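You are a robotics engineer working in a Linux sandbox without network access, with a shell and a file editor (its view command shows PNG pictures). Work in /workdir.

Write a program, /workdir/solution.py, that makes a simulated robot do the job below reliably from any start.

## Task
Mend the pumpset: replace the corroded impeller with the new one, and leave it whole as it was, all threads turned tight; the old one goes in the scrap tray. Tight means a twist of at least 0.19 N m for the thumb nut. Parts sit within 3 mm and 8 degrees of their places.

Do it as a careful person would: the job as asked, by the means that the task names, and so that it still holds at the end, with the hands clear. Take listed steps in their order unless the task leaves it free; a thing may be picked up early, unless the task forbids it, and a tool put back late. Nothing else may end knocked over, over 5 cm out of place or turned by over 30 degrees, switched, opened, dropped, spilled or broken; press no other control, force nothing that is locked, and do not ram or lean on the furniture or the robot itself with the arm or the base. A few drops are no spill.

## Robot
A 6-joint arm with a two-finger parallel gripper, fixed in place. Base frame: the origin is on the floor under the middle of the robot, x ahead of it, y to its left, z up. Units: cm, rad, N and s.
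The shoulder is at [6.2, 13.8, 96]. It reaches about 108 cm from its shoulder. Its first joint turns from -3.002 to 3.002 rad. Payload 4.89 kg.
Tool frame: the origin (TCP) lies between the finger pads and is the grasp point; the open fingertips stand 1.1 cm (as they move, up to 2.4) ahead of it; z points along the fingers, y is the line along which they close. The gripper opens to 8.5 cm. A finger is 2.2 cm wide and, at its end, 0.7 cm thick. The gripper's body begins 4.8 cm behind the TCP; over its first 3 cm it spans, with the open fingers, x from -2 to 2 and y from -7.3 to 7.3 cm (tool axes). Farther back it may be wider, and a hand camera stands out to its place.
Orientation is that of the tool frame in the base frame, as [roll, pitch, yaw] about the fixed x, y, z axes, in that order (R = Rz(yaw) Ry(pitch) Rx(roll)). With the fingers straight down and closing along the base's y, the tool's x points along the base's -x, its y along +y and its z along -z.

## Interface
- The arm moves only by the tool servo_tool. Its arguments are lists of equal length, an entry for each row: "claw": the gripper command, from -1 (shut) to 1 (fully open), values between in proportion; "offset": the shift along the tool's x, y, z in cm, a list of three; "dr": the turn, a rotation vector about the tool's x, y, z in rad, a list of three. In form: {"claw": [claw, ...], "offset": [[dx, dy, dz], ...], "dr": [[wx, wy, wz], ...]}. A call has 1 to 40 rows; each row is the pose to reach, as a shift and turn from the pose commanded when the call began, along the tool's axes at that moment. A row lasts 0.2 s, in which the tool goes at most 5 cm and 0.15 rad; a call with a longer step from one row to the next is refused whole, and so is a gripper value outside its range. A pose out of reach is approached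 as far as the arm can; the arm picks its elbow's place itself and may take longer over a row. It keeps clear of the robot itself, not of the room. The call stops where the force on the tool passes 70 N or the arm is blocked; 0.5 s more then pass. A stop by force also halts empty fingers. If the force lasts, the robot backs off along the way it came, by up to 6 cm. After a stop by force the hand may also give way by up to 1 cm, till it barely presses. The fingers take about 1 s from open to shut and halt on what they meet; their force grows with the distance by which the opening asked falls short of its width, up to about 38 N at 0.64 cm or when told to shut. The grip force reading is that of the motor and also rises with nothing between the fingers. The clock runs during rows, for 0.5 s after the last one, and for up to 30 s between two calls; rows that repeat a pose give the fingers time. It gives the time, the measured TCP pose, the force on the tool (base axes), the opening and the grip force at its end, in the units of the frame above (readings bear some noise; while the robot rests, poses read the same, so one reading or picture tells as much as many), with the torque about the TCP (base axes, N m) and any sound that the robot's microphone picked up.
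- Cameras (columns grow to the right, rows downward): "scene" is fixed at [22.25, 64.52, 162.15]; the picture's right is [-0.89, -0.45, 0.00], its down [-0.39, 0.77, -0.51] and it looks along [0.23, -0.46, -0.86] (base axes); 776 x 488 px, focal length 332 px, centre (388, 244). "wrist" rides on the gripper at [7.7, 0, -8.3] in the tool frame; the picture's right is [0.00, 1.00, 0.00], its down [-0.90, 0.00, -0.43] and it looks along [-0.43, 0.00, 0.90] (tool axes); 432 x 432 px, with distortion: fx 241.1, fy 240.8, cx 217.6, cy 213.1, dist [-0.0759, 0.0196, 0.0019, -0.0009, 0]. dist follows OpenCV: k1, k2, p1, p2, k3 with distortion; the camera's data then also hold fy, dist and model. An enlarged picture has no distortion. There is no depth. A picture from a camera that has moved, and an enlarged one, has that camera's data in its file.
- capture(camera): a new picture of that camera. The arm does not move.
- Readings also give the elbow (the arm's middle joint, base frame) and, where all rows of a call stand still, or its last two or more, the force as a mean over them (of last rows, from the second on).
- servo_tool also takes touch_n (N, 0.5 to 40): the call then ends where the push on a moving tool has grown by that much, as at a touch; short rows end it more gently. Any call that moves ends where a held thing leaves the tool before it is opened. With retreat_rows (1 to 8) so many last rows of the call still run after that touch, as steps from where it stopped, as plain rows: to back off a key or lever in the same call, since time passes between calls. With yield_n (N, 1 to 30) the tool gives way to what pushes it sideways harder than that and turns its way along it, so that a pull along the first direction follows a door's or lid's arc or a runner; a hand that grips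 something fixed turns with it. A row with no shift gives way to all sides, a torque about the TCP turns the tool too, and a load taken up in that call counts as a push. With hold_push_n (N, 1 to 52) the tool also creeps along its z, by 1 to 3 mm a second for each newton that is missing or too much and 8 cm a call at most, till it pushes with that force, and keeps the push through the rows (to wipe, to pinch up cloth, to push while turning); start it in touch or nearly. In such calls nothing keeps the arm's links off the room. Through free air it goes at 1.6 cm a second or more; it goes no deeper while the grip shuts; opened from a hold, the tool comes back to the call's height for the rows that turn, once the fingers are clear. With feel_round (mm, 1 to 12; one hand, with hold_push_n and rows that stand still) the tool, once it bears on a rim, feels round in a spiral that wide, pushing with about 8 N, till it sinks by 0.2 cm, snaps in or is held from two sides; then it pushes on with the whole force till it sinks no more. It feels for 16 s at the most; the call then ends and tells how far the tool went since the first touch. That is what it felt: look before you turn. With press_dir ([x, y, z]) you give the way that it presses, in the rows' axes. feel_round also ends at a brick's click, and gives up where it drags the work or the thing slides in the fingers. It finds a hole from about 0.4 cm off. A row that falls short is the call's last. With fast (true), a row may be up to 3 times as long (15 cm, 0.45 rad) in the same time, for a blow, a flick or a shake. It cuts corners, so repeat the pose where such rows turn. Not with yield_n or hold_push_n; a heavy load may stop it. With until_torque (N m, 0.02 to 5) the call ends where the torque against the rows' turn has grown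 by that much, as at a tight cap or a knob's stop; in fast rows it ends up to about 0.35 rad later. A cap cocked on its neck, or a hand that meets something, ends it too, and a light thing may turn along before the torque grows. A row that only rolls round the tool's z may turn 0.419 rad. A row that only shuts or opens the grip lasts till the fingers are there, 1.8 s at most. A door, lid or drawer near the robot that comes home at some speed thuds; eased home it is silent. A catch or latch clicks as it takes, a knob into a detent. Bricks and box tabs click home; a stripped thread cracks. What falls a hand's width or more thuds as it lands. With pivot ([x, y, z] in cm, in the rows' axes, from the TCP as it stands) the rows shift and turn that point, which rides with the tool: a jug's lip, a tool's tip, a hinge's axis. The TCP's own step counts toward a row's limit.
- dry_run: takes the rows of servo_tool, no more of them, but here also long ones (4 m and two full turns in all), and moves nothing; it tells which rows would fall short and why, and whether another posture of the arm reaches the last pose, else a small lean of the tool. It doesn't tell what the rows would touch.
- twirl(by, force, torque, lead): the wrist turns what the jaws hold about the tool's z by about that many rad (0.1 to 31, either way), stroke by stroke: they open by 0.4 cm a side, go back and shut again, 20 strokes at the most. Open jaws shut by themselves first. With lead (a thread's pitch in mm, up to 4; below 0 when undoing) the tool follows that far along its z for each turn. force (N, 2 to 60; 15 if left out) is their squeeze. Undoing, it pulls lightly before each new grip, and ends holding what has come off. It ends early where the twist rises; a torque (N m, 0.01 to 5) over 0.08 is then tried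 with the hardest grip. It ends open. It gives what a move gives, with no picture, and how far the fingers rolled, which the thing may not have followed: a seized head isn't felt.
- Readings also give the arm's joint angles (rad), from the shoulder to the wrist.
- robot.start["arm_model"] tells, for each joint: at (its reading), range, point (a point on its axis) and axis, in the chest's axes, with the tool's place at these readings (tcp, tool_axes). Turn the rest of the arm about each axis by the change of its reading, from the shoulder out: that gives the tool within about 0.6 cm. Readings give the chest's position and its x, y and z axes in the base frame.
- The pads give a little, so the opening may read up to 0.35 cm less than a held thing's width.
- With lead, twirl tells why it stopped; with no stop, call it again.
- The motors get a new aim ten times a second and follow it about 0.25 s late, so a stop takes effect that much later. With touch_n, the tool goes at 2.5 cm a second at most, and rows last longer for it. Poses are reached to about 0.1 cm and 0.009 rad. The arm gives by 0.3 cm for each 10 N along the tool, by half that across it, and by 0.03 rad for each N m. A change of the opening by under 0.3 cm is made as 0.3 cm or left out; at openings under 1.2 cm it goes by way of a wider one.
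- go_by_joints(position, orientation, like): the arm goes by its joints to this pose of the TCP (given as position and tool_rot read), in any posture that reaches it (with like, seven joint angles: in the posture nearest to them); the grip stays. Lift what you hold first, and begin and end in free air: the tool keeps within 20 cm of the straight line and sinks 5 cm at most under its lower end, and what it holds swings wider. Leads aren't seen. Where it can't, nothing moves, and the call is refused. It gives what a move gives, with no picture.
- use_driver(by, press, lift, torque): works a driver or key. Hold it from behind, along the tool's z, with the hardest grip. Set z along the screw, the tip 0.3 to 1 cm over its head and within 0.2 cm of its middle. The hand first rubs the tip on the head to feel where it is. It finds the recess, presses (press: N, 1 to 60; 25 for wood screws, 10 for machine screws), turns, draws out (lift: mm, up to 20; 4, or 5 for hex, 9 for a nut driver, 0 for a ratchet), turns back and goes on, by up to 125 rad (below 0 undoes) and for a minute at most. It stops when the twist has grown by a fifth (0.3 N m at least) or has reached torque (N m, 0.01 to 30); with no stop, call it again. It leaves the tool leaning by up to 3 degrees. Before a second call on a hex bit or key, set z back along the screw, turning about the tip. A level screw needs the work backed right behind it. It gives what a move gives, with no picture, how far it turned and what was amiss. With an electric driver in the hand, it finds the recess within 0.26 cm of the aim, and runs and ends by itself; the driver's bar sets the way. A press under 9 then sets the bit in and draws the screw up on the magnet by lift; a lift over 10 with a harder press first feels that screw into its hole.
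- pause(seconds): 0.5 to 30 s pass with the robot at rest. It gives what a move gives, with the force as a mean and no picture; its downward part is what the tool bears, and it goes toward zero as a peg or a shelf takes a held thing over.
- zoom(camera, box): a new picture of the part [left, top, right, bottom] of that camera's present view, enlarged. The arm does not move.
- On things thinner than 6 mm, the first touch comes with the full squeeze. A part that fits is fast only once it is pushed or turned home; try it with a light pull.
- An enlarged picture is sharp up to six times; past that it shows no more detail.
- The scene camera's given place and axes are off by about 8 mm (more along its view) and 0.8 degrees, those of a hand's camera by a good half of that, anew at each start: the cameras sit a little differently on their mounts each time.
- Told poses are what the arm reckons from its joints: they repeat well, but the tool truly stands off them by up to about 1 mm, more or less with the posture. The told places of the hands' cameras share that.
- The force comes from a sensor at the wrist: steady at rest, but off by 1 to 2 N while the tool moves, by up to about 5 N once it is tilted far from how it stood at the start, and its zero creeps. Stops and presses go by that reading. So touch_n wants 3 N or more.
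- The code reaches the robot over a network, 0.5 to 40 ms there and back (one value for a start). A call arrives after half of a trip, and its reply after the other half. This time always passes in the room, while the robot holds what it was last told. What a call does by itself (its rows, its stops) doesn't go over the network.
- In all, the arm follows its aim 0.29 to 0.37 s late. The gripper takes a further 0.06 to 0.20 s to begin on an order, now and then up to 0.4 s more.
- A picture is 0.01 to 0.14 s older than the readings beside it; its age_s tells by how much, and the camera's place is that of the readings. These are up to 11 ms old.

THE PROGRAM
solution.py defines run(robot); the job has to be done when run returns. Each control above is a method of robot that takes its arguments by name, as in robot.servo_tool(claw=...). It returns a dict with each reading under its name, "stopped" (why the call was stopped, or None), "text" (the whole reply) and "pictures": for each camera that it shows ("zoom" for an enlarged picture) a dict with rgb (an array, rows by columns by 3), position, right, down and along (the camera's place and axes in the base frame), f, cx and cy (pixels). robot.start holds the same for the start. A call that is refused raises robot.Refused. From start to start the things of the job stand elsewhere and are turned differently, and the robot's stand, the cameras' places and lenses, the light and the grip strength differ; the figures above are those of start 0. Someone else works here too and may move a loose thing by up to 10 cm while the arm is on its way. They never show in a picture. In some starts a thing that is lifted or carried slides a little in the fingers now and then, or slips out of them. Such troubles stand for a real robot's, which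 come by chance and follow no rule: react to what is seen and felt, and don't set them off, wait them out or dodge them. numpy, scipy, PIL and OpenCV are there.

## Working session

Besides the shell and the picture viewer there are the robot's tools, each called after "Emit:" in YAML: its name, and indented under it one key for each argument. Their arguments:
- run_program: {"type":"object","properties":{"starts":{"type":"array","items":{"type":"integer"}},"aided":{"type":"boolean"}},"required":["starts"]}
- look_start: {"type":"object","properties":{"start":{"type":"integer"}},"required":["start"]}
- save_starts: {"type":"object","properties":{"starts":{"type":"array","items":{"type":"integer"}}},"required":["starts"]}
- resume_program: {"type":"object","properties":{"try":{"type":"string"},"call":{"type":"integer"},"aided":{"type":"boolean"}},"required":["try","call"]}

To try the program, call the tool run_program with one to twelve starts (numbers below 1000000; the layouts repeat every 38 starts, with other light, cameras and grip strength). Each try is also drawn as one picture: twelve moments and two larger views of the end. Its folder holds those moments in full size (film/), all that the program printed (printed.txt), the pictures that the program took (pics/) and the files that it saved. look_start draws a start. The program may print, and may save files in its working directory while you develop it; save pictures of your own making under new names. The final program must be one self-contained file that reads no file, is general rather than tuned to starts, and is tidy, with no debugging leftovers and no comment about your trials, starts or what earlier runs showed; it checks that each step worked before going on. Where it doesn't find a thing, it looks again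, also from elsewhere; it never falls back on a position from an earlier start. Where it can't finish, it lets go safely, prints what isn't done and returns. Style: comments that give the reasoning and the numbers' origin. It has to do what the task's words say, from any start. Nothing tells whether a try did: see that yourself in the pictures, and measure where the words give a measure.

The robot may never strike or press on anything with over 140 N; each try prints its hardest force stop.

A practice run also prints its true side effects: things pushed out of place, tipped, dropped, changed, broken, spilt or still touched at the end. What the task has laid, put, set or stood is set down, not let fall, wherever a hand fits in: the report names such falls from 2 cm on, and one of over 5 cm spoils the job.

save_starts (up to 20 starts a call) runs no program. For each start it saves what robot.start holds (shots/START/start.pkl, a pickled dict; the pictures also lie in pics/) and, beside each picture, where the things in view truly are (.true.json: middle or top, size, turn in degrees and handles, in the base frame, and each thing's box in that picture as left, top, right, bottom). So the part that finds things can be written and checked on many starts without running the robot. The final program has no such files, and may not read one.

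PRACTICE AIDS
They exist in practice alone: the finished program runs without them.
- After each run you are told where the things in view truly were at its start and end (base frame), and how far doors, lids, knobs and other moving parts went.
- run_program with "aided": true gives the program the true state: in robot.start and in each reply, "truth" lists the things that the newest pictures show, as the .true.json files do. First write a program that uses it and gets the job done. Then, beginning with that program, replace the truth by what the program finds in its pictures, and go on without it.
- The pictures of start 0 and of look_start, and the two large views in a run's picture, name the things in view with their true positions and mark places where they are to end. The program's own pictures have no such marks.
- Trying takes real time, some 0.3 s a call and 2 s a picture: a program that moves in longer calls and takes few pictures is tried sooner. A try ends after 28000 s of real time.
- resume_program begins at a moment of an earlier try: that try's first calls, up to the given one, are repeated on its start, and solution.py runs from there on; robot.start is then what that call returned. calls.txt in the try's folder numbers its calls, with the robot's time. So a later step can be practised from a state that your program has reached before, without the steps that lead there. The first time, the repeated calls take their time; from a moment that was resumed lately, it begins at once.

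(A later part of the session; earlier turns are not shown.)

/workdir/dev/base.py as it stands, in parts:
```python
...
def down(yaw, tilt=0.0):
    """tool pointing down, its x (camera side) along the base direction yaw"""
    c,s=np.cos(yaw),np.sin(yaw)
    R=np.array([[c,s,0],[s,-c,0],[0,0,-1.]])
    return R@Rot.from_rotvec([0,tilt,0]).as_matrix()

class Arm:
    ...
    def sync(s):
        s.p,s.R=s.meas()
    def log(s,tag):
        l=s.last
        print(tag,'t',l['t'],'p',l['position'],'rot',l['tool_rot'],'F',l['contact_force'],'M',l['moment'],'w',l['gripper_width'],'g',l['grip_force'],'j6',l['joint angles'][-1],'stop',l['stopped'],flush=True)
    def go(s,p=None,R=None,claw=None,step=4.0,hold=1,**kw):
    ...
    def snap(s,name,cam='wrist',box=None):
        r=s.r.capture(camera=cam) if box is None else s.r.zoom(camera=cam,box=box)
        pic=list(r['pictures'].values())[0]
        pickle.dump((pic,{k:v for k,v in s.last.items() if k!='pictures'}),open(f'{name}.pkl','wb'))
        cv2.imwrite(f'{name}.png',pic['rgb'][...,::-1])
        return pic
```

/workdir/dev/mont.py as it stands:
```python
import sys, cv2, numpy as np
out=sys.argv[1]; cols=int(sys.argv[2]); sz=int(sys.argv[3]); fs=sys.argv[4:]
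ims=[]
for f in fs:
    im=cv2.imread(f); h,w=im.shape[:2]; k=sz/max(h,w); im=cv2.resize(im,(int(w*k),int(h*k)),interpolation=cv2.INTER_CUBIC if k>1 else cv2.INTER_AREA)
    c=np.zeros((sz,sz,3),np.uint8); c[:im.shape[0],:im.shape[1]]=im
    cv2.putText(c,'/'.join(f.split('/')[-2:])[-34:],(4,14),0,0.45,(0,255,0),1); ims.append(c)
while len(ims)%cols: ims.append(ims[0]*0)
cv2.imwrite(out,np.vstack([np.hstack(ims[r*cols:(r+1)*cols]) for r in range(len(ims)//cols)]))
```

```bash
cd /workdir/runs/005_start0; grep -v -E "new impeller|pump cover|scrap tray|leaflet|chest|elbow|70.6, 57.9|64.9, 63.6" printed.txt; cat calls.txt | tr '\n' ';'; python3 ../../dev/mont.py /workdir/dev/m.jpg 4 480 pre.png prez.png shutz.png after.png
```

```text
a t 3.4 p [62.75, 55.71, 100.0] rot [3.138, -0.002, -2.354] F [0.2, -0.2, 0.5] M [0.03, 0.02, 0.0] w 3.89 g 0.1 j6 -0.182 stop None
a t 4.8 p [62.77, 55.73, 94.2] rot [3.138, 0.0, -2.354] F [0.2, 0.1, 0.4] M [-0.01, 0.02, 0.01] w 3.89 g 0.0 j6 -0.182 stop None
shut t 6.5 p [62.75, 55.75, 94.22] rot [3.138, 0.0, -2.354] F [0.0, 0.4, 1.1] M [0.06, 0.22, -0.01] w 2.6 g 37.7 j6 -0.182 stop None
t: 6.5
position: [62.75, 55.75, 94.22]
tool_rot: [3.138, 0.0, -2.354]
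contact_force: [0.0, 0.4, 1.1]
mean force: [-0.16, 0.38, 0.6]
moment: [0.06, 0.22, -0.01]
gripper_width: 2.6
grip_force: 37.7
joint angles: [0.606, 0.784, 0.0, 0.986, 1.768, 1.567, -0.182]
joints allow a turn about the tool's z of: [3.142, -2.793]
t: 52.5
position: [62.72, 55.74, 94.32]
tool_rot: [-3.142, -0.002, -2.375]
contact_force: [0.5, 0.1, -0.2]
mean force: [0.55, -0.15, -0.06]
moment: [-0.02, 0.07, 0.0]
gripper_width: 3.84
grip_force: 0.1
joint angles: [0.607, 0.784, 0.0, 0.981, 1.763, 1.571, -0.159]
fingers rolled: -6.283
strokes: 5
    {'name': 'thumb nut', 'centre': [62.8, 55.7, 92.2], 'size': [2.6, 2.6, 2.4], 'yaw': -45.0, 'tilt': 0, 'foot_top_z': [91.0, 93.4]}
t: 91.0
position: [62.73, 55.75, 94.42]
tool_rot: [3.14, -0.009, -2.383]
contact_force: [0.1, -0.3, 0.2]
mean force: [0.24, -0.21, 0.29]
moment: [0.03, -0.01, -0.01]
gripper_width: 3.84
grip_force: 0.0
joint angles: [0.607, 0.787, 0.0, 0.969, 1.747, 1.569, -0.154]
fingers rolled: -6.283
strokes: 4
    {'name': 'thumb nut', 'centre': [62.8, 55.7, 92.3], 'size': [2.6, 2.6, 2.4], 'yaw': -46.0, 'tilt': 0, 'foot_top_z': [91.1, 93.5]}
t: 129.7
position: [62.77, 55.78, 94.49]
tool_rot: [3.14, -0.016, -2.388]
contact_force: [0.4, 0.4, -0.1]
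mean force: [0.31, 0.29, 0.1]
moment: [-0.06, 0.05, -0.01]
gripper_width: 3.84
grip_force: 0.0
joint angles: [0.607, 0.792, 0.0, 0.958, 1.735, 1.571, -0.147]
fingers rolled: -6.283
strokes: 4
    {'name': 'thumb nut', 'centre': [62.8, 55.7, 92.4], 'size': [2.6, 2.6, 2.4], 'yaw': -46.0, 'tilt': 0, 'foot_top_z': [91.2, 93.6]}
t: 167.8
position: [62.8, 55.78, 94.61]
tool_rot: [3.141, -0.023, -2.393]
contact_force: [0.2, 0.5, 0.1]
mean force: [0.01, 0.42, -0.07]
moment: [-0.08, 0.03, -0.01]
gripper_width: 3.84
grip_force: 0.1
joint angles: [0.607, 0.796, 0.0, 0.946, 1.721, 1.573, -0.141]
fingers rolled: -6.283
strokes: 4
    {'name': 'thumb nut', 'centre': [62.8, 55.7, 92.5], 'size': [2.6, 2.6, 2.4], 'yaw': -47.0, 'tilt': 0, 'foot_top_z': [91.3, 93.7]}
t: 206.2
position: [62.75, 55.77, 94.67]
tool_rot: [-3.135, -0.028, -2.393]
contact_force: [0.0, 0.1, -0.2]
mean force: [-0.09, 0.11, -0.27]
moment: [-0.02, -0.01, 0.0]
gripper_width: 3.84
grip_force: 0.0
joint angles: [0.611, 0.799, 0.0, 0.937, 1.71, 1.583, -0.136]
fingers rolled: -6.283
strokes: 4
    {'name': 'thumb nut', 'centre': [62.8, 55.7, 92.6], 'size': [2.6, 2.6, 2.4], 'yaw': -47.0, 'tilt': 0, 'foot_top_z': [91.4, 93.8]}
t: 244.9
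position: [62.73, 55.78, 94.72]
tool_rot: [-3.124, -0.031, -2.398]
contact_force: [-0.1, -0.3, -0.2]
mean force: [-0.09, -0.32, -0.2]
moment: [0.05, -0.03, -0.01]
gripper_width: 3.84
grip_force: 0.0
joint angles: [0.614, 0.801, 0.0, 0.932, 1.705, 1.592, -0.131]
fingers rolled: -6.283
strokes: 4
    {'name': 'thumb nut', 'centre': [62.8, 55.7, 92.7], 'size': [2.6, 2.6, 2.4], 'yaw': -47.0, 'tilt': 0, 'foot_top_z': [91.5, 93.9]}
t: 253.9
position: [62.87, 55.89, 95.3]
tool_rot: [3.108, 0.012, 0.047]
contact_force: [-0.4, -0.2, -0.4]
moment: [0.04, -0.06, -0.01]
gripper_width: 2.6
grip_force: 38.1
joint angles: [0.614, 0.803, 0.0, 0.916, 1.691, 1.592, -2.576]
fingers rolled: -2.443
strokes: 2
stopped: it has come off its thread and is still held
    {'name': 'thumb nut', 'centre': [62.8, 55.8, 93.3], 'size': [2.6, 2.6, 2.4], 'yaw': 93.0, 'tilt': 4, 'foot_top_z': [92.0, 94.6]}
1 3.4 s servo_tool;2 4.8 s servo_tool;3 4.8 s capture;4 4.9 s zoom;5 6.5 s servo_tool;6 6.5 s zoom;7 52.5 s twirl;8 52.5 s capture;9 91.0 s twirl;10 91.0 s capture;11 129.7 s twirl;12 129.8 s capture;13 167.8 s twirl;14 167.9 s capture;15 206.2 s twirl;16 206.3 s capture;17 244.9 s twirl;18 244.9 s capture;19 253.9 s twirl;20 253.9 s capture;21 253.9 s zoom;
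```

View /workdir/dev/m.jpg

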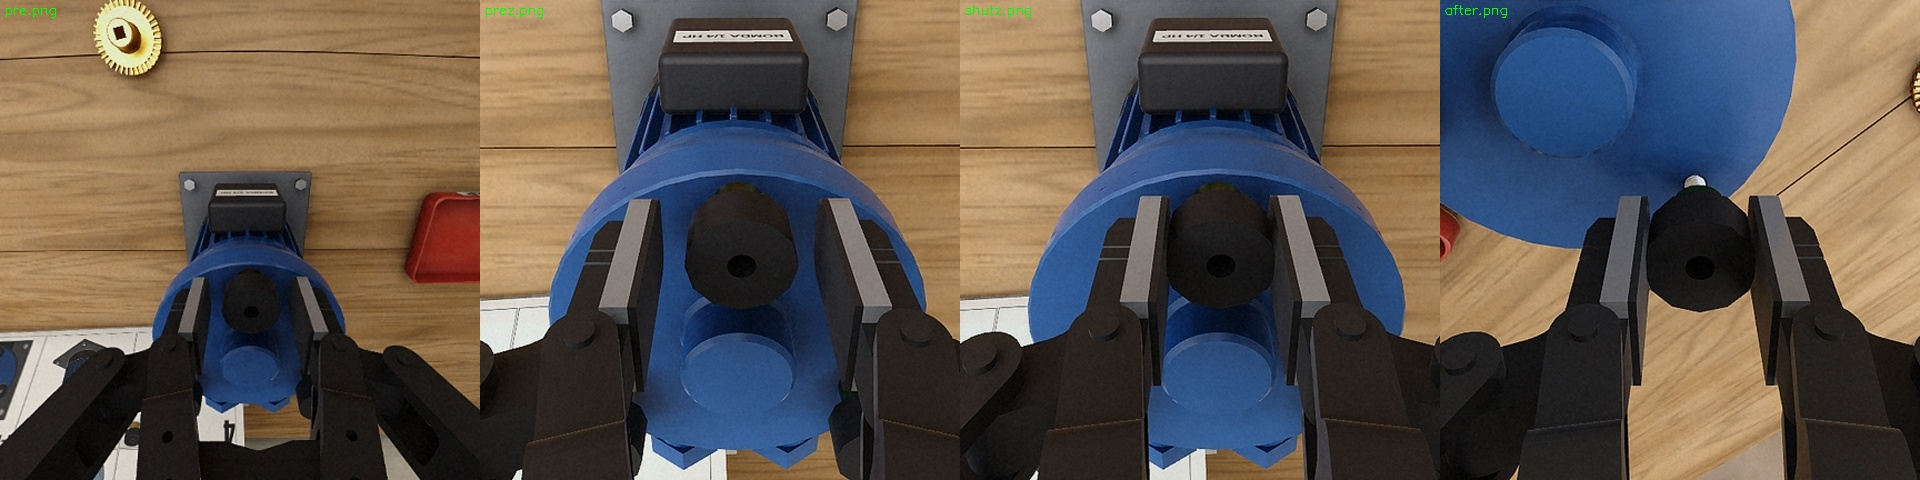

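```bash
cd /workdir; cat dev/base.py > solution.py; cat >> solution.py <<'E'

def T(l):
    for t in l.get('truth',[]):
        if t['name'] not in('leaflet','scrap tray'): print('   ',t['name'],t['centre'],t['size'],t['yaw'],t['tilt'],t['foot_top_z'])
def run(robot):
    a=Arm(robot)
    P=np.array([66.1,59.1,0]); yaw=np.radians(225)
    u=np.array([np.cos(yaw),np.sin(yaw),0]); v=np.array([-u[1],u[0],0]); Z=np.array([0,0,1.])
    for k,N in enumerate([[62.8,55.75,0],[70.65,57.85,0],[64.9,63.6,0]]):
        N=np.array(N)
        a.go(N+[0,0,98],down(yaw),claw=-0.1); a.log('a')
        a.go(N+[0,0,94.2],step=2); a.log('a')
        z=94.2
        for i in range(3):
            a.last=robot.twirl(by=-31,force=30,lead=-1.0); a.log('tw'); print(a.last['text'].split('\n')[-3:])
            a.sync()
            if a.last['gripper_width']<2.8: break
            a.go(N+[0,0,a.p[2]],down(yaw)); a.log('re')
        a.claw=-1
        a.go(a.p+[0,0,2.5],step=1); a.go(R=down(yaw)); a.log('up'); a.snap(f'held{k}',box=[158,200,278,320]); T(robot.capture(camera='wrist'))
        S=P+u*24+v*(-6-7*k)
        a.go(S+Z*98); a.go(S+Z*79); a.go(S+Z*76,step=0.3,touch_n=4); a.log('touch'); a.go(claw=-0.1,hold=2); a.go(S+Z*82); a.snap(f'parked{k}',box=[128,128,308,308]); T(robot.capture(camera='wrist'))
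        a.go(S+Z*98)
    a.go(P+Z*99); a.snap('cov'); a.snap('covz',box=[108,128,324,344])
    a.go(P+Z*93.5,claw=0.1); a.go(claw=-1,hold=2); a.log('cover'); a.snap('covheld')
    a.go(P+Z*98,step=0.5); a.log('lift'); a.snap('covup');T(robot.capture(camera='wrist'))
    S=P+u*14+v*-18
    a.go(S+Z*98); a.go(S+Z*79); a.go(S+Z*76,step=0.3,touch_n=4); a.log('touch'); a.go(claw=0.1,hold=2); a.go(S+Z*84); a.snap(f'parkedc'); T(robot.capture(camera='wrist'))
    a.go(S+Z*98,claw=1)
    a.go(P+Z*97); a.snap('in'); a.snap('inz',box=[138,148,298,308]);T(robot.capture(camera='wrist'))
    a.go(P-u*7.7+Z*95); a.snap('in2'); a.snap('in2z',box=[138,28,298,188])
E
```

```text
(no output)
```

Emit:
run_program:
  starts: [0]
  aided: true

```text
start 0: the program ran to its end; ended at 650 s after 81 calls; force stops 0; side effects: none; picture: runs/006_start0/film.png
truly, at the start (base frame, cm): new impeller middle [59.9, 38.3, 75.2], turned 145.0 degrees; pump cover middle [66.1, 59.1, 91.4], turned -45.0 degrees; thumb nut middle [62.8, 55.7, 92.1], turned -45.0 degrees; thumb nut middle [70.6, 57.9, 92.1], turned -45.0 degrees; thumb nut middle [64.9, 63.6, 92.1], turned -45.0 degrees; scrap tray top [47.3, 78.5, 74.4], turned -45.0 degrees
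truly, at the end (base frame, cm): new impeller middle [59.9, 38.3, 75.2], turned 145.0 degrees; pump cover middle [43.4, 61.8, 75.2], turned -45.0 degrees; thumb nut middle [44.9, 46.3, 75.2], turned -126.0 degrees; thumb nut middle [39.8, 51.3, 75.2], turned -119.0 degrees; thumb nut middle [35.0, 56.2, 75.2], turned -123.0 degrees; corroded impeller middle [66.1, 59.1, 90.4], turned -45.0 degrees; scrap tray top [47.3, 78.5, 74.4], turned -45.0 degrees; leaflet middle [98.2, 61.6, 87.3], turned -41.0 degrees; scrap tray middle [47.3, 78.5, 75.2], turned -45.0 degrees
nut [39.8, 51.3, 75.2] [2.6, 2.6, 2.4] -119.0 0 [74.0, 76.4]
    thumb nut [64.8, 63.6, 95.7] [2.6, 2.6, 2.4] -123.0 0 [94.5, 96.9]
touch t 622.5 p [34.98, 56.25, 77.31] rot [-3.14, -0.002, -2.358] F [-0.2, -0.1, 1.1] M [-0.01, -0.04, 0.01] w 2.53 g 38.0 j6 0.098 stop stopped in row 8: the force on the tool changed by as much as was asked; the commanded pose now lies on the row's line, as far along as the tool got
    new impeller [59.9, 38.3, 75.2] [5.9, 5.9, 2.4] 145.0 0 [74.0, 76.4]
    pump cover [66.1, 59.0, 91.4] [11.6, 11.6, 2.4] -45.0 0 [90.2, 92.5]
    thumb nut [44.9, 46.3, 75.2] [2.6, 2.6, 2.4] -126.0 0 [74.0, 76.4]
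    thumb nut [39.8, 51.3, 75.2] [2.6, 2.6, 2.4] -119.0 0 [74.0, 76.4]
    thumb nut [35.0, 56.2, 75.2] [2.6, 2.6, 2.4] -123.0 0 [74.0, 76.4]
cover t 632.6 p [66.15, 59.07, 93.51] rot [-3.14, -0.003, -2.358] F [0.9, -0.7, -0.1] M [0.17, 0.04, -0.02] w 3.29 g 38.0 j6 -0.166 stop None
lift t 635.4 p [66.14, 59.13, 97.98] rot [3.141, -0.003, -2.358] F [-0.5, -0.3, -4.9] M [0.05, -0.12, 0.0] w 3.29 g 37.8 j6 -0.166 stop None
    new impeller [59.9, 38.3, 75.2] [5.9, 5.9, 2.4] 145.0 0 [74.0, 76.4]
    pump cover [66.1, 59.0, 95.8] [11.6, 11.6, 2.4] -45.0 0 [94.7, 97.0]
    thumb nut [44.9, 46.3, 75.2] [2.6, 2.6, 2.4] -126.0 0 [74.0, 76.4]
    thumb nut [39.8, 51.3, 75.2] [2.6, 2.6, 2.4] -119.0 0 [74.0, 76.4]
    thumb nut [35.0, 56.2, 75.2] [2.6, 2.6, 2.4] -123.0 0 [74.0, 76.4]
touch t 641.6 p [43.48, 61.84, 77.31] rot [-3.14, -0.003, -2.358] F [0.1, -0.3, -2.5] M [0.05, -0.03, 0.01] w 3.29 g 37.4 j6 0.056 stop stopped in row 9: the force on the tool changed by as much as was asked; the commanded pose now lies on the row's line, as far along as the tool got
    new impeller [59.9, 38.3, 75.2] [5.9, 5.9, 2.4] 145.0 0 [74.0, 76.4]
    pump cover [43.4, 61.8, 75.2] [11.6, 11.6, 2.4] -45.0 0 [74.0, 76.3]
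    thumb nut [44.9, 46.3, 75.2] [2.6, 2.6, 2.4] -126.0 0 [74.0, 76.4]
    thumb nut [39.8, 51.3, 75.2] [2.6, 2.6, 2.4] -119.0 0 [74.0, 76.4]
    thumb nut [35.0, 56.2, 75.2] [2.6, 2.6, 2.4] -123.0 0 [74.0, 76.4]
    new impeller [59.9, 38.3, 75.2] [5.9, 5.9, 2.4] 145.0 0 [74.0, 76.4]
    pump cover [43.4, 61.8, 75.2] [11.6, 11.6, 2.4] -45.0 0 [74.0, 76.3]
    thumb nut [44.9, 46.3, 75.2] [2.6, 2.6, 2.4] -126.0 0 [74.0, 76.4]
    thumb nut [39.8, 51.3, 75.2] [2.6, 2.6, 2.4] -119.0 0 [74.0, 76.4]
    thumb nut [35.0, 56.2, 75.2] [2.6, 2.6, 2.4] -123.0 0 [74.0, 76.4]
    corroded impeller [66.1, 59.1, 90.4] [5.9, 5.9, 2.4] -45.0 0 [89.2, 91.6]
```

```bash
cd /workdir/runs/006_start0; cat printed.txt
```

```text
a t 3.2 p [62.75, 55.76, 97.99] rot [3.141, 0.004, -2.353] F [0.3, -0.2, 0.4] M [0.02, 0.03, 0.01] w 3.89 g 0.1 j6 -0.182 stop None
a t 4.5 p [62.76, 55.77, 94.22] rot [3.14, 0.005, -2.355] F [0.4, -0.2, 0.0] M [0.02, 0.05, 0.02] w 3.89 g 0.0 j6 -0.18 stop None
tw t 71.9 p [62.84, 55.77, 94.51] rot [-3.134, 0.012, 0.079] F [0.1, -0.2, -0.1] M [0.04, 0.01, 0.0] w 3.89 g 0.1 j6 -2.618 stop None
['chest axes: [[1.0, 0.0, 0.0], [0.0, 1.0, 0.0], [0.0, 0.0, 1.0]]', 'fingers rolled: -15.01', 'strokes: 6']
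re t 76.4 p [62.83, 55.75, 94.52] rot [3.14, 0.002, -2.356] F [0.8, 0.1, -0.1] M [-0.02, 0.1, 0.0] w 3.89 g 0.1 j6 -0.18 stop None
tw t 144.7 p [62.74, 55.76, 94.85] rot [-3.136, 0.009, 0.078] F [0.4, -0.2, 0.4] M [0.03, 0.05, -0.01] w 3.89 g 0.0 j6 -2.615 stop None
['chest axes: [[1.0, 0.0, 0.0], [0.0, 1.0, 0.0], [0.0, 0.0, 1.0]]', 'fingers rolled: -15.01', 'strokes: 6']
re t 149.1 p [62.78, 55.74, 94.85] rot [-3.14, 0.003, -2.355] F [0.0, 0.1, -0.1] M [-0.03, -0.01, -0.01] w 3.89 g 0.0 j6 -0.18 stop None
tw t 186.3 p [62.72, 55.81, 95.51] rot [-3.135, 0.004, 0.086] F [0.3, -0.2, -1.1] M [0.03, 0.04, -0.01] w 2.55 g 37.6 j6 -2.621 stop it has come off its thread and is still held
['fingers rolled: -8.727', 'strokes: 4', 'stopped: it has come off its thread and is still held']
up t 192.1 p [62.72, 55.79, 97.99] rot [-3.138, 0.003, -2.35] F [-0.2, 0.2, -0.1] M [-0.04, -0.04, -0.01] w 2.55 g 38.2 j6 -0.182 stop None
    new impeller [59.9, 38.3, 75.2] [5.9, 5.9, 2.4] 145.0 0 [74.0, 76.4]
    pump cover [66.1, 59.1, 91.4] [11.6, 11.6, 2.4] -45.0 0 [90.2, 92.5]
    thumb nut [62.7, 55.8, 95.7] [2.6, 2.6, 2.4] -126.0 0 [94.5, 96.9]
    thumb nut [70.6, 57.9, 92.1] [2.6, 2.6, 2.4] -45.0 0 [90.9, 93.3]
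    thumb nut [64.9, 63.6, 92.1] [2.6, 2.6, 2.4] -45.0 0 [90.9, 93.3]
touch t 198.0 p [44.94, 46.32, 77.51] rot [-3.138, 0.003, -2.35] F [0.0, 0.0, 0.8] M [-0.01, 0.01, 0.0] w 2.55 g 37.6 j6 -0.141 stop stopped in row 7: the force on the tool changed by as much as was asked; the commanded pose now lies on the row's line, as far along as the tool got
    new impeller [59.9, 38.3, 75.2] [5.9, 5.9, 2.4] 145.0 0 [74.0, 76.4]
    pump cover [66.1, 59.1, 91.4] [11.6, 11.6, 2.4] -45.0 0 [90.2, 92.5]
    thumb nut [44.9, 46.3, 75.2] [2.6, 2.6, 2.4] -126.0 0 [74.0, 76.4]
    thumb nut [70.6, 57.9, 92.1] [2.6, 2.6, 2.4] -45.0 0 [90.9, 93.3]
    thumb nut [64.9, 63.6, 92.1] [2.6, 2.6, 2.4] -45.0 0 [90.9, 93.3]
a t 205.0 p [70.76, 57.7, 97.86] rot [3.136, -0.004, -2.358] F [0.0, 0.0, -0.2] M [0.0, -0.01, 0.0] w 3.84 g 0.1 j6 -0.211 stop None
a t 206.2 p [70.73, 57.72, 94.15] rot [3.136, -0.002, -2.358] F [0.4, -0.1, 0.5] M [0.01, 0.05, 0.0] w 3.84 g 0.1 j6 -0.211 stop None
tw t 268.8 p [70.64, 57.88, 94.4] rot [3.131, -0.004, 0.089] F [-0.1, -0.2, -0.1] M [0.03, -0.04, 0.0] w 3.84 g 0.1 j6 -2.651 stop None
['chest axes: [[1.0, 0.0, 0.0], [0.0, 1.0, 0.0], [0.0, 0.0, 1.0]]', 'fingers rolled: -11.886', 'strokes: 6']
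re t 273.2 p [70.67, 57.85, 94.41] rot [3.14, -0.002, -2.359] F [-0.3, 0.0, 0.1] M [0.01, -0.06, 0.0] w 3.84 g 0.0 j6 -0.208 stop None
tw t 341.8 p [70.56, 57.88, 94.68] rot [-3.141, 0.002, 0.096] F [0.3, 0.6, -0.6] M [-0.08, 0.02, 0.0] w 3.84 g 0.1 j6 -2.663 stop None
['chest axes: [[1.0, 0.0, 0.0], [0.0, 1.0, 0.0], [0.0, 0.0, 1.0]]', 'fingers rolled: -15.01', 'strokes: 6']
re t 346.3 p [70.58, 57.83, 94.68] rot [-3.14, 0.004, -2.356] F [0.0, -0.1, -0.1] M [0.0, 0.0, -0.01] w 3.84 g 0.1 j6 -0.209 stop None
tw t 397.8 p [70.6, 57.89, 95.35] rot [-3.133, 0.003, 0.08] F [-0.1, -0.5, -1.1] M [0.08, -0.02, -0.01] w 2.53 g 37.7 j6 -2.649 stop it has come off its thread and is still held
['fingers rolled: -11.868', 'strokes: 5', 'stopped: it has come off its thread and is still held']
up t 403.7 p [70.6, 57.91, 97.85] rot [3.138, 0.004, -2.351] F [0.0, -0.2, -0.2] M [0.03, -0.02, 0.0] w 2.48 g 37.9 j6 -0.215 stop None
    new impeller [59.9, 38.3, 75.2] [5.9, 5.9, 2.4] 145.0 0 [74.0, 76.4]
    pump cover [66.1, 59.1, 91.4] [11.6, 11.6, 2.4] -45.0 0 [90.2, 92.6]
    thumb nut [44.9, 46.3, 75.2] [2.6, 2.6, 2.4] -126.0 0 [74.0, 76.4]
    thumb nut [70.6, 57.9, 95.7] [2.6, 2.6, 2.4] -120.0 1 [94.5, 96.9]
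    thumb nut [64.9, 63.6, 92.1] [2.6, 2.6, 2.4] -45.0 0 [90.9, 93.3]
touch t 410.1 p [39.9, 51.26, 77.38] rot [3.138, 0.002, -2.351] F [0.0, -0.6, 1.2] M [0.05, 0.01, 0.0] w 2.48 g 37.8 j6 -0.024 stop stopped in row 8: the force on the tool changed by as much as was asked; the commanded pose now lies on the row's line, as far along as the tool got
    new impeller [59.9, 38.3, 75.2] [5.9, 5.9, 2.4] 145.0 0 [74.0, 76.4]
    pump cover [66.1, 59.1, 91.4] [11.6, 11.6, 2.4] -45.0 0 [90.2, 92.6]
    thumb nut [44.9, 46.3, 75.2] [2.6, 2.6, 2.4] -126.0 0 [74.0, 76.4]
    thumb nut [39.8, 51.3, 75.2] [2.6, 2.6, 2.4] -119.0 0 [74.0, 76.4]
    thumb nut [64.9, 63.6, 92.1] [2.6, 2.6, 2.4] -45.0 0 [90.9, 93.3]
a t 416.6 p [64.94, 63.55, 97.92] rot [-3.141, -0.002, -2.359] F [-0.4, 0.0, -0.1] M [0.0, -0.08, -0.02] w 3.89 g 0.1 j6 -0.113 stop None
a t 417.8 p [64.93, 63.55, 94.12] rot [-3.141, 0.0, -2.359] F [0.3, -0.4, 0.2] M [0.05, 0.01, 0.0] w 3.89 g 0.1 j6 -0.113 stop None
tw t 480.8 p [64.82, 63.6, 94.37] rot [-3.14, -0.005, 0.093] F [0.0, 0.1, -0.3] M [-0.01, -0.04, 0.0] w 3.84 g 0.1 j6 -2.566 stop None
['chest axes: [[1.0, 0.0, 0.0], [0.0, 1.0, 0.0], [0.0, 0.0, 1.0]]', 'fingers rolled: -11.886', 'strokes: 6']
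re t 485.2 p [64.86, 63.58, 94.39] rot [-3.138, 0.0, -2.354] F [0.4, 0.1, 0.1] M [-0.01, 0.03, 0.0] w 3.84 g 0.0 j6 -0.119 stop None
tw t 554.0 p [64.84, 63.6, 94.6] rot [-3.131, 0.01, 0.082] F [-0.2, 0.0, 0.1] M [-0.01, -0.07, -0.01] w 3.84 g 0.0 j6 -2.559 stop None
['chest axes: [[1.0, 0.0, 0.0], [0.0, 1.0, 0.0], [0.0, 0.0, 1.0]]', 'fingers rolled: -15.01', 'strokes: 6']
re t 558.4 p [64.87, 63.62, 94.62] rot [3.14, 0.004, -2.356] F [0.3, 0.1, -0.1] M [-0.01, 0.02, 0.0] w 3.84 g 0.0 j6 -0.117 stop None
tw t 610.2 p [64.8, 63.69, 95.35] rot [3.141, 0.0, 0.098] F [-0.2, -0.1, -1.0] M [0.01, -0.06, -0.01] w 2.53 g 37.6 j6 -2.569 stop it has come off its thread and is still held
['fingers rolled: -11.868', 'strokes: 5', 'stopped: it has come off its thread and is still held']
up t 616.0 p [64.85, 63.69, 97.83] rot [-3.138, 0.001, -2.351] F [-0.3, 0.2, 0.0] M [-0.03, -0.07, 0.0] w 2.53 g 37.3 j6 -0.12 stop None
    new impeller [59.9, 38.3, 75.2] [5.9, 5.9, 2.4] 145.0 0 [74.0, 76.4]
    pump cover [66.1, 59.0, 91.4] [11.6, 11.6, 2.4] -45.0 0 [90.2, 92.5]
    thumb nut [44.9, 46.3, 75.2] [2.6, 2.6, 2.4] -126.0 0 [74.0, 76.4]
    thumb nut [39.8, 51.3, 75.2] [2.6, 2.6, 2.4] -119.0 0 [74.0, 76.4]
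    thumb nut [64.8, 63.6, 95.7] [2.6, 2.6, 2.4] -123.0 0 [94.5, 96.9]
touch t 622.5 p [34.98, 56.25, 77.31] rot [-3.14, -0.002, -2.358] F [-0.2, -0.1, 1.1] M [-0.01, -0.04, 0.01] w 2.53 g 38.0 j6 0.098 stop stopped in row 8: the force on the tool changed by as much as was asked; the commanded pose now lies on the row's line, as far along as the tool got
    new impeller [59.9, 38.3, 75.2] [5.9, 5.9, 2.4] 145.0 0 [74.0, 76.4]
    pump cover [66.1, 59.0, 91.4] [11.6, 11.6, 2.4] -45.0 0 [90.2, 92.5]
    thumb nut [44.9, 46.3, 75.2] [2.6, 2.6, 2.4] -126.0 0 [74.0, 76.4]
    thumb nut [39.8, 51.3, 75.2] [2.6, 2.6, 2.4] -119.0 0 [74.0, 76.4]
    thumb nut [35.0, 56.2, 75.2] [2.6, 2.6, 2.4] -123.0 0 [74.0, 76.4]
cover t 632.6 p [66.15, 59.07, 93.51] rot [-3.14, -0.003, -2.358] F [0.9, -0.7, -0.1] M [0.17, 0.04, -0.02] w 3.29 g 38.0 j6 -0.166 stop None
lift t 635.4 p [66.14, 59.13, 97.98] rot [3.141, -0.003, -2.358] F [-0.5, -0.3, -4.9] M [0.05, -0.12, 0.0] w 3.29 g 37.8 j6 -0.166 stop None
    new impeller [59.9, 38.3, 75.2] [5.9, 5.9, 2.4] 145.0 0 [74.0, 76.4]
    pump cover [66.1, 59.0, 95.8] [11.6, 11.6, 2.4] -45.0 0 [94.7, 97.0]
    thumb nut [44.9, 46.3, 75.2] [2.6, 2.6, 2.4] -126.0 0 [74.0, 76.4]
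    thumb nut [39.8, 51.3, 75.2] [2.6, 2.6, 2.4] -119.0 0 [74.0, 76.4]
    thumb nut [35.0, 56.2, 75.2] [2.6, 2.6, 2.4] -123.0 0 [74.0, 76.4]
touch t 641.6 p [43.48, 61.84, 77.31] rot [-3.14, -0.003, -2.358] F [0.1, -0.3, -2.5] M [0.05, -0.03, 0.01] w 3.29 g 37.4 j6 0.056 stop stopped in row 9: the force on the tool changed by as much as was asked; the commanded pose now lies on the row's line, as far along as the tool got
    new impeller [59.9, 38.3, 75.2] [5.9, 5.9, 2.4] 145.0 0 [74.0, 76.4]
    pump cover [43.4, 61.8, 75.2] [11.6, 11.6, 2.4] -45.0 0 [74.0, 76.3]
    thumb nut [44.9, 46.3, 75.2] [2.6, 2.6, 2.4] -126.0 0 [74.0, 76.4]
    thumb nut [39.8, 51.3, 75.2] [2.6, 2.6, 2.4] -119.0 0 [74.0, 76.4]
    thumb nut [35.0, 56.2, 75.2] [2.6, 2.6, 2.4] -123.0 0 [74.0, 76.4]
    new impeller [59.9, 38.3, 75.2] [5.9, 5.9, 2.4] 145.0 0 [74.0, 76.4]
    pump cover [43.4, 61.8, 75.2] [11.6, 11.6, 2.4] -45.0 0 [74.0, 76.3]
    thumb nut [44.9, 46.3, 75.2] [2.6, 2.6, 2.4] -126.0 0 [74.0, 76.4]
    thumb nut [39.8, 51.3, 75.2] [2.6, 2.6, 2.4] -119.0 0 [74.0, 76.4]
    thumb nut [35.0, 56.2, 75.2] [2.6, 2.6, 2.4] -123.0 0 [74.0, 76.4]
    corroded impeller [66.1, 59.1, 90.4] [5.9, 5.9, 2.4] -45.0 0 [89.2, 91.6]
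```

```bash
cd /workdir/runs/006_start0; python3 ../../dev/mont.py /workdir/dev/m.jpg 4 480 held0.png parked0.png covz.png covup.png parkedc.png in.png inz.png in2z.png; tail -22 calls.txt | tr '\n' ';'
```

```text
60 629.7 s zoom;61 631.0 s servo_tool;62 632.6 s servo_tool;63 632.6 s capture;64 635.4 s servo_tool;65 635.5 s capture;66 635.5 s capture;67 637.5 s servo_tool;68 639.3 s servo_tool;69 641.6 s servo_tool;70 643.3 s servo_tool;71 644.5 s servo_tool;72 644.5 s capture;73 644.5 s capture;74 646.2 s servo_tool;75 648.3 s servo_tool;76 648.4 s capture;77 648.4 s zoom;78 648.5 s capture;79 649.7 s servo_tool;80 649.7 s capture;81 649.8 s zoom;
```

View /workdir/dev/m.jpg

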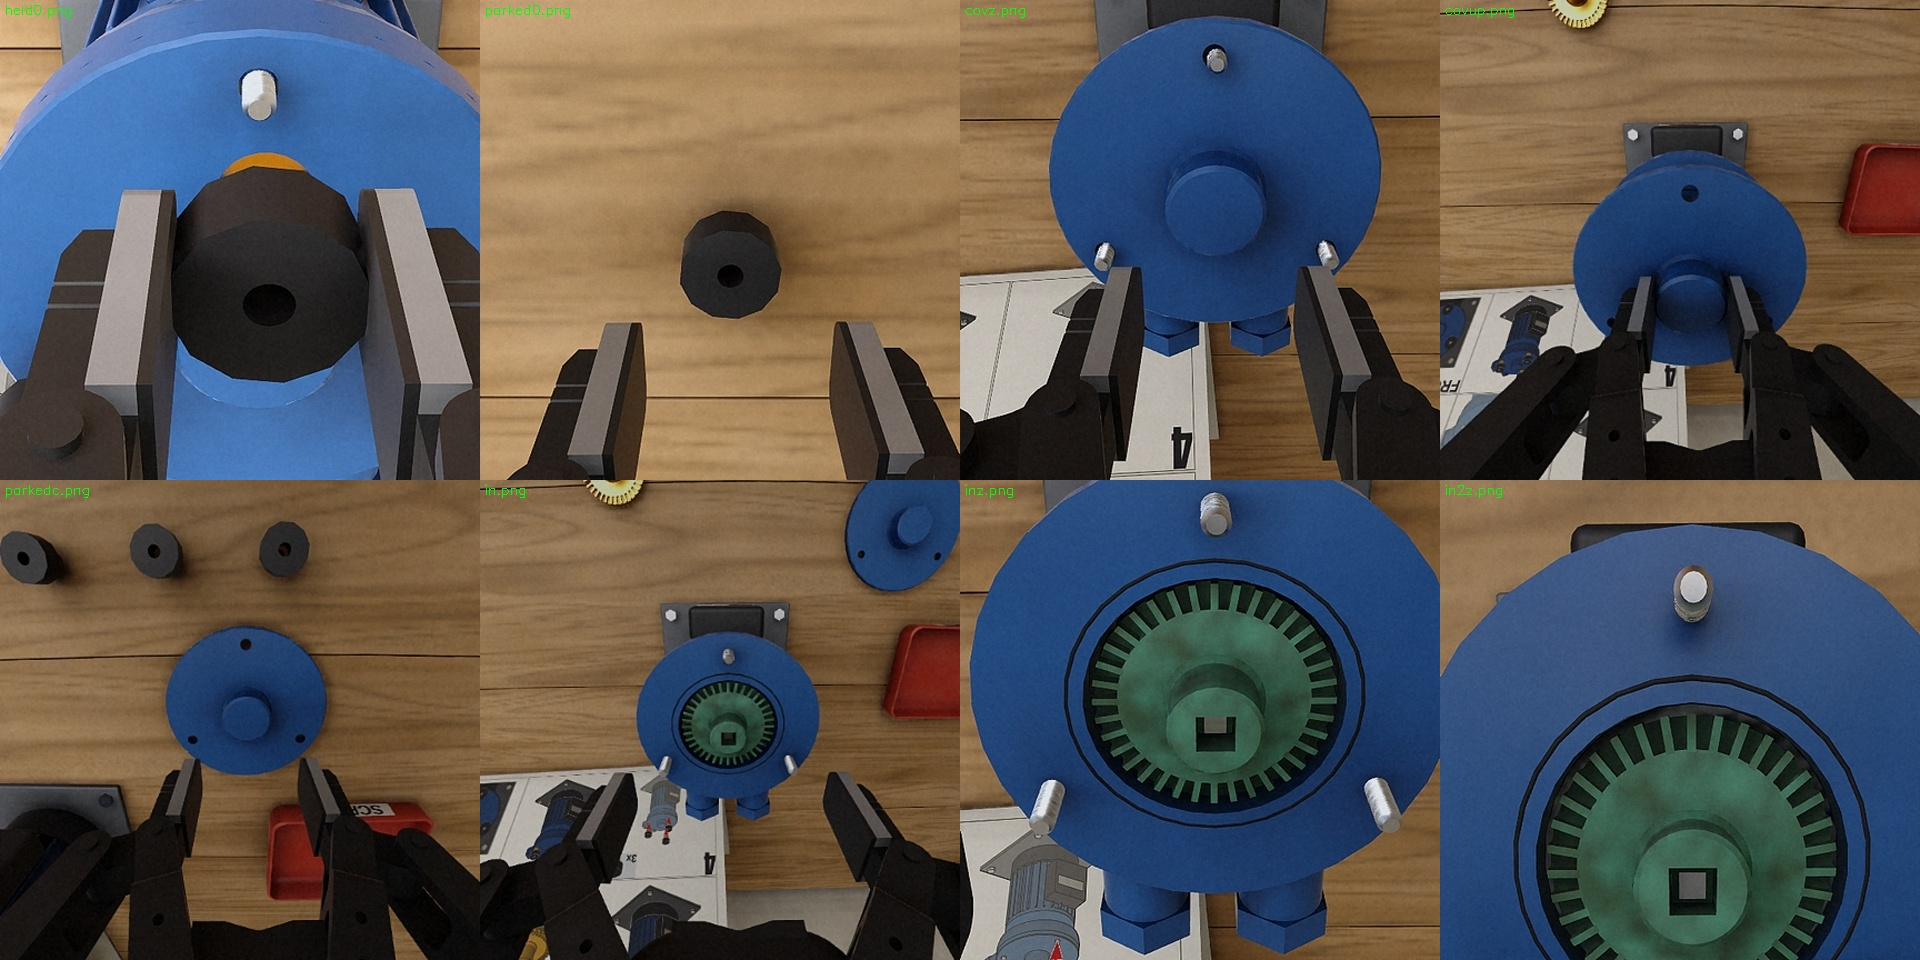

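```bash
cd /workdir; cat >> dev/base.py <<'E'

def T(l,only=''):
    for t in l.get('truth',[]):
        if t['name'] not in('leaflet','scrap tray') and only in t['name']: print('   ',t['name'],t['centre'],t['yaw'],t['tilt'],t['foot_top_z'])
def extra(l):
    return [x for x in l['text'].split('\n') if not x.startswith(('t:','position','tool_rot','contact_f','moment','gripper_w','grip_f','joint','elbow','chest','stopped'))]
Z=np.array([0,0,1.])
E
sed -i "s/'stop',l\['stopped'\],flush/'stop',(l['stopped'] or '')[:60],extra(l),flush/" dev/base.py
cat > dev/head0.py <<'E'
P=np.array([66.1,59.07,0]); yaw=np.radians(225)
u=np.array([np.cos(yaw),np.sin(yaw),0]); v=np.array([-u[1],u[0],0])
E
cat dev/base.py dev/head0.py > solution.py; cat >> solution.py <<'E'
def run(robot):
    a=Arm(robot); a.R=down(yaw) if False else a.R
    a.go(P+Z*97,down(yaw),claw=-0.2); a.go(P+Z*92.7,step=1); a.go(claw=-1,hold=2); a.log('grip')
    for i in range(4):
        a.go(a.p+Z*0.5,step=0.25,hold=2); a.log('pull')
    a.go(P+Z*97,step=1); a.snap('oldheld',box=[158,200,278,320]); a.log('up')
    S=np.array([47.3,78.5,0])
    a.go(S+Z*97); a.go(S+Z*80); a.go(S+Z*76,step=0.3,touch_n=4); a.log('touch'); a.go(claw=-0.2,hold=2); a.go(S+Z*84); a.snap('tray'); T(robot.capture(camera='wrist'),'corr')
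    a.go(S+Z*97); a.go(P+Z*97,claw=1); a.snap('empty',box=[138,148,298,308])
    a.go(P+u*5+Z*95,down(yaw,-0.5)); a.snap('empty2',box=[138,148,298,308])
    a.go(P+Z*98,down(yaw))
    S=np.array([59.9,38.3,0])
    a.go(S+Z*98,down(np.radians(235)),claw=-0.1); a.go(S+Z*80); a.go(S+Z*77.5,step=1);  a.go(claw=-1,hold=2); a.log('grip')
    a.go(S+Z*97); a.go(P+Z*97,down(yaw)); a.snap('newheld',box=[158,200,278,320]);T(robot.capture(camera='wrist'),'new')
    a.go(P+Z*95);a.go(P+Z*92.2,step=0.2,touch_n=5); a.log('insert');T(robot.capture(camera='wrist'),'new')
    a.go(a.p-Z*0.5,step=0.1,touch_n=15); a.log('insert');T(robot.capture(camera='wrist'),'new')
    a.go(claw=-0.2,hold=2); a.go(P+Z*97); a.snap('newin',box=[138,148,298,308]);T(robot.capture(camera='wrist'),'new')
    S=np.array([43.45,61.8,0])
    a.go(S+Z*97,claw=0.1); a.go(S+Z*80); a.go(S+Z*77.35,step=1);  a.go(claw=-1,hold=2); a.log('grip')
    a.go(S+Z*98); a.go(P+Z*98); a.go(P+Z*96); a.snap('covabove');T(robot.capture(camera='wrist'),'cover')
    a.go(P+Z*93,step=0.2,touch_n=5); a.log('insert');T(robot.capture(camera='wrist'),'cover')
    a.go(claw=0.1,hold=2); a.go(P+Z*98); a.snap('covon',box=[108,128,324,344]);T(robot.capture(camera='wrist'),'cover')
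E
```

```text
(no output)
```

Emit:
resume_program:
  try: "006_start0"
  call: 81
  aided: true

```text
start 0: the program ran to its end; ended at 716 s after 54 calls; force stops 0; side effects: none; picture: runs/007_start0/film.png
truly, at the start (base frame, cm): new impeller middle [59.9, 38.3, 75.2], turned 145.0 degrees; pump cover middle [66.1, 59.1, 91.4], turned -45.0 degrees; thumb nut middle [62.8, 55.7, 92.1], turned -45.0 degrees; thumb nut middle [70.6, 57.9, 92.1], turned -45.0 degrees; thumb nut middle [64.9, 63.6, 92.1], turned -45.0 degrees; scrap tray top [47.3, 78.5, 74.4], turned -45.0 degrees
truly, at the end (base frame, cm): pump cover middle [66.2, 59.2, 92.2], turned -45.0 degrees; thumb nut middle [44.9, 46.3, 75.2], turned -126.0 degrees; thumb nut middle [39.8, 51.3, 75.2], turned -119.0 degrees; thumb nut middle [35.0, 56.2, 75.2], turned -123.0 degrees; corroded impeller middle [47.3, 78.5, 75.6], turned -45.0 degrees; scrap tray top [47.3, 78.5, 74.4], turned -45.0 degrees; leaflet middle [98.2, 61.6, 87.3], turned -41.0 degrees; scrap tray middle [47.3, 78.5, 75.2], turned -45.0 degrees
ot [3.136, 0.002, -2.353] F [-2.5, 2.4, 0.9] M [-0.06, -0.09, 0.04] w 2.21 g 37.3 j6 -0.173 stop  ['mean force: [-1.12, 1.18, 0.63]']
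pull t 656.1 p [66.08, 59.07, 92.76] rot [3.136, 0.0, -2.354] F [-0.6, -0.7, -10.3] M [0.03, 0.08, 0.0] w 2.21 g 38.0 j6 -0.173 stop  ['mean force: [-0.43, 0.04, -9.2]']
pull t 657.5 p [66.1, 59.11, 93.15] rot [3.138, 0.0, -2.354] F [-1.3, -0.8, -15.5] M [0.01, -0.11, 0.0] w 2.21 g 37.8 j6 -0.171 stop  ['mean force: [-0.83, -0.69, -15.6]']
pull t 659.0 p [66.12, 59.07, 94.67] rot [3.138, 0.002, -2.354] F [-0.2, -0.4, -1.0] M [0.04, -0.07, 0.0] w 2.21 g 37.7 j6 -0.173 stop  ['mean force: [-0.65, -0.14, -3.54]']
pull t 660.4 p [66.06, 59.08, 95.14] rot [3.138, 0.002, -2.354] F [0.1, 0.1, -2.4] M [-0.01, -0.01, -0.01] w 2.21 g 37.6 j6 -0.171 stop  ['mean force: [-0.11, -0.2, -2.05]']
up t 661.8 p [66.11, 59.07, 97.05] rot [3.138, 0.002, -2.354] F [-0.2, -0.5, -1.6] M [0.07, -0.05, -0.01] w 2.21 g 38.2 j6 -0.171 stop  []
touch t 670.1 p [47.25, 78.46, 77.96] rot [3.138, 0.002, -2.354] F [-0.4, -0.2, 1.6] M [-0.06, -0.01, 0.02] w 2.21 g 37.6 j6 0.147 stop stopped in row 10: the force on the tool changed by as much  []
    corroded impeller [47.3, 78.5, 75.6] -45.0 0 [74.4, 76.8]
grip t 687.2 p [59.93, 38.36, 77.6] rot [3.141, 0.002, -2.182] F [-0.1, -0.3, 0.9] M [-0.04, -0.04, 0.0] w 2.21 g 37.9 j6 -0.546 stop  ['mean force: [-0.27, -0.17, 0.58]']
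    new impeller [66.1, 59.0, 94.6] 136.0 0 [93.4, 95.8]
insert t 694.2 p [66.18, 59.15, 94.08] rot [-3.14, -0.004, -2.352] F [0.4, 0.5, 0.1] M [0.02, -0.06, 0.01] w 2.21 g 38.2 j6 -0.171 stop stopped in row 8: the force on the tool changed by as much a []
    new impeller [66.1, 59.1, 91.7] 136.0 0 [90.5, 92.9]
insert t 696.1 p [66.17, 59.13, 94.03] rot [-3.14, -0.002, -2.352] F [-0.4, -0.2, 6.9] M [0.02, -0.05, 0.01] w 2.21 g 37.2 j6 -0.171 stop  []
    new impeller [66.1, 59.1, 91.6] 136.0 0 [90.4, 92.8]
    new impeller [66.1, 59.1, 91.6] 136.0 0 [90.4, 92.8]
grip t 706.3 p [43.4, 61.9, 77.39] rot [-3.14, -0.004, -2.352] F [0.1, -0.5, 0.4] M [0.02, -0.1, -0.01] w 3.29 g 37.6 j6 0.052 stop  ['mean force: [-0.21, -0.68, 0.83]']
    pump cover [66.0, 58.9, 93.9] -45.0 0 [92.7, 95.0]
insert t 713.5 p [66.15, 59.1, 95.01] rot [-3.14, 0.0, -2.355] F [2.7, 1.8, -5.1] M [0.07, -0.13, -0.04] w 3.29 g 37.4 j6 -0.169 stop stopped in row 8: the force on the tool changed by as much a []
    pump cover [66.1, 59.0, 92.8] -45.0 3 [91.4, 94.2]
    pump cover [66.2, 59.2, 92.2] -45.0 5 [90.5, 93.9]
```

```bash
cd /workdir/runs/007_start0; python3 ../../dev/mont.py /workdir/dev/m.jpg 4 480 oldheld.png tray.png empty.png empty2.png newheld.png newin.png covabove.png covon.png; cat calls.txt | tail -54| tr '\n' ';'
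```

```text
82 651.1 s servo_tool;83 652.9 s servo_tool;84 654.7 s servo_tool;85 656.1 s servo_tool;86 657.5 s servo_tool;87 659.0 s servo_tool;88 660.4 s servo_tool;89 661.8 s servo_tool;90 661.8 s zoom;91 664.9 s servo_tool;92 667.6 s servo_tool;93 670.1 s servo_tool;94 671.7 s servo_tool;95 672.9 s servo_tool;96 673.0 s capture;97 673.0 s capture;98 674.6 s servo_tool;99 676.8 s servo_tool;100 676.9 s zoom;101 678.5 s servo_tool;102 678.5 s zoom;103 680.2 s servo_tool;104 682.2 s servo_tool;105 684.0 s servo_tool;106 685.4 s servo_tool;107 687.2 s servo_tool;108 689.0 s servo_tool;109 691.1 s servo_tool;110 691.1 s zoom;111 691.1 s capture;112 692.2 s servo_tool;113 694.2 s servo_tool;114 694.3 s capture;115 696.1 s servo_tool;116 696.1 s capture;117 698.2 s servo_tool;118 699.2 s servo_tool;119 699.2 s zoom;120 699.2 s capture;121 701.3 s servo_tool;122 703.1 s servo_tool;123 704.5 s servo_tool;124 706.3 s servo_tool;125 708.3 s servo_tool;126 710.4 s servo_tool;127 711.4 s servo_tool;128 711.4 s capture;129 711.5 s capture;130 713.5 s servo_tool;131 713.6 s capture;132 715.2 s servo_tool;133 716.2 s servo_tool;134 716.2 s zoom;135 716.3 s capture;
```

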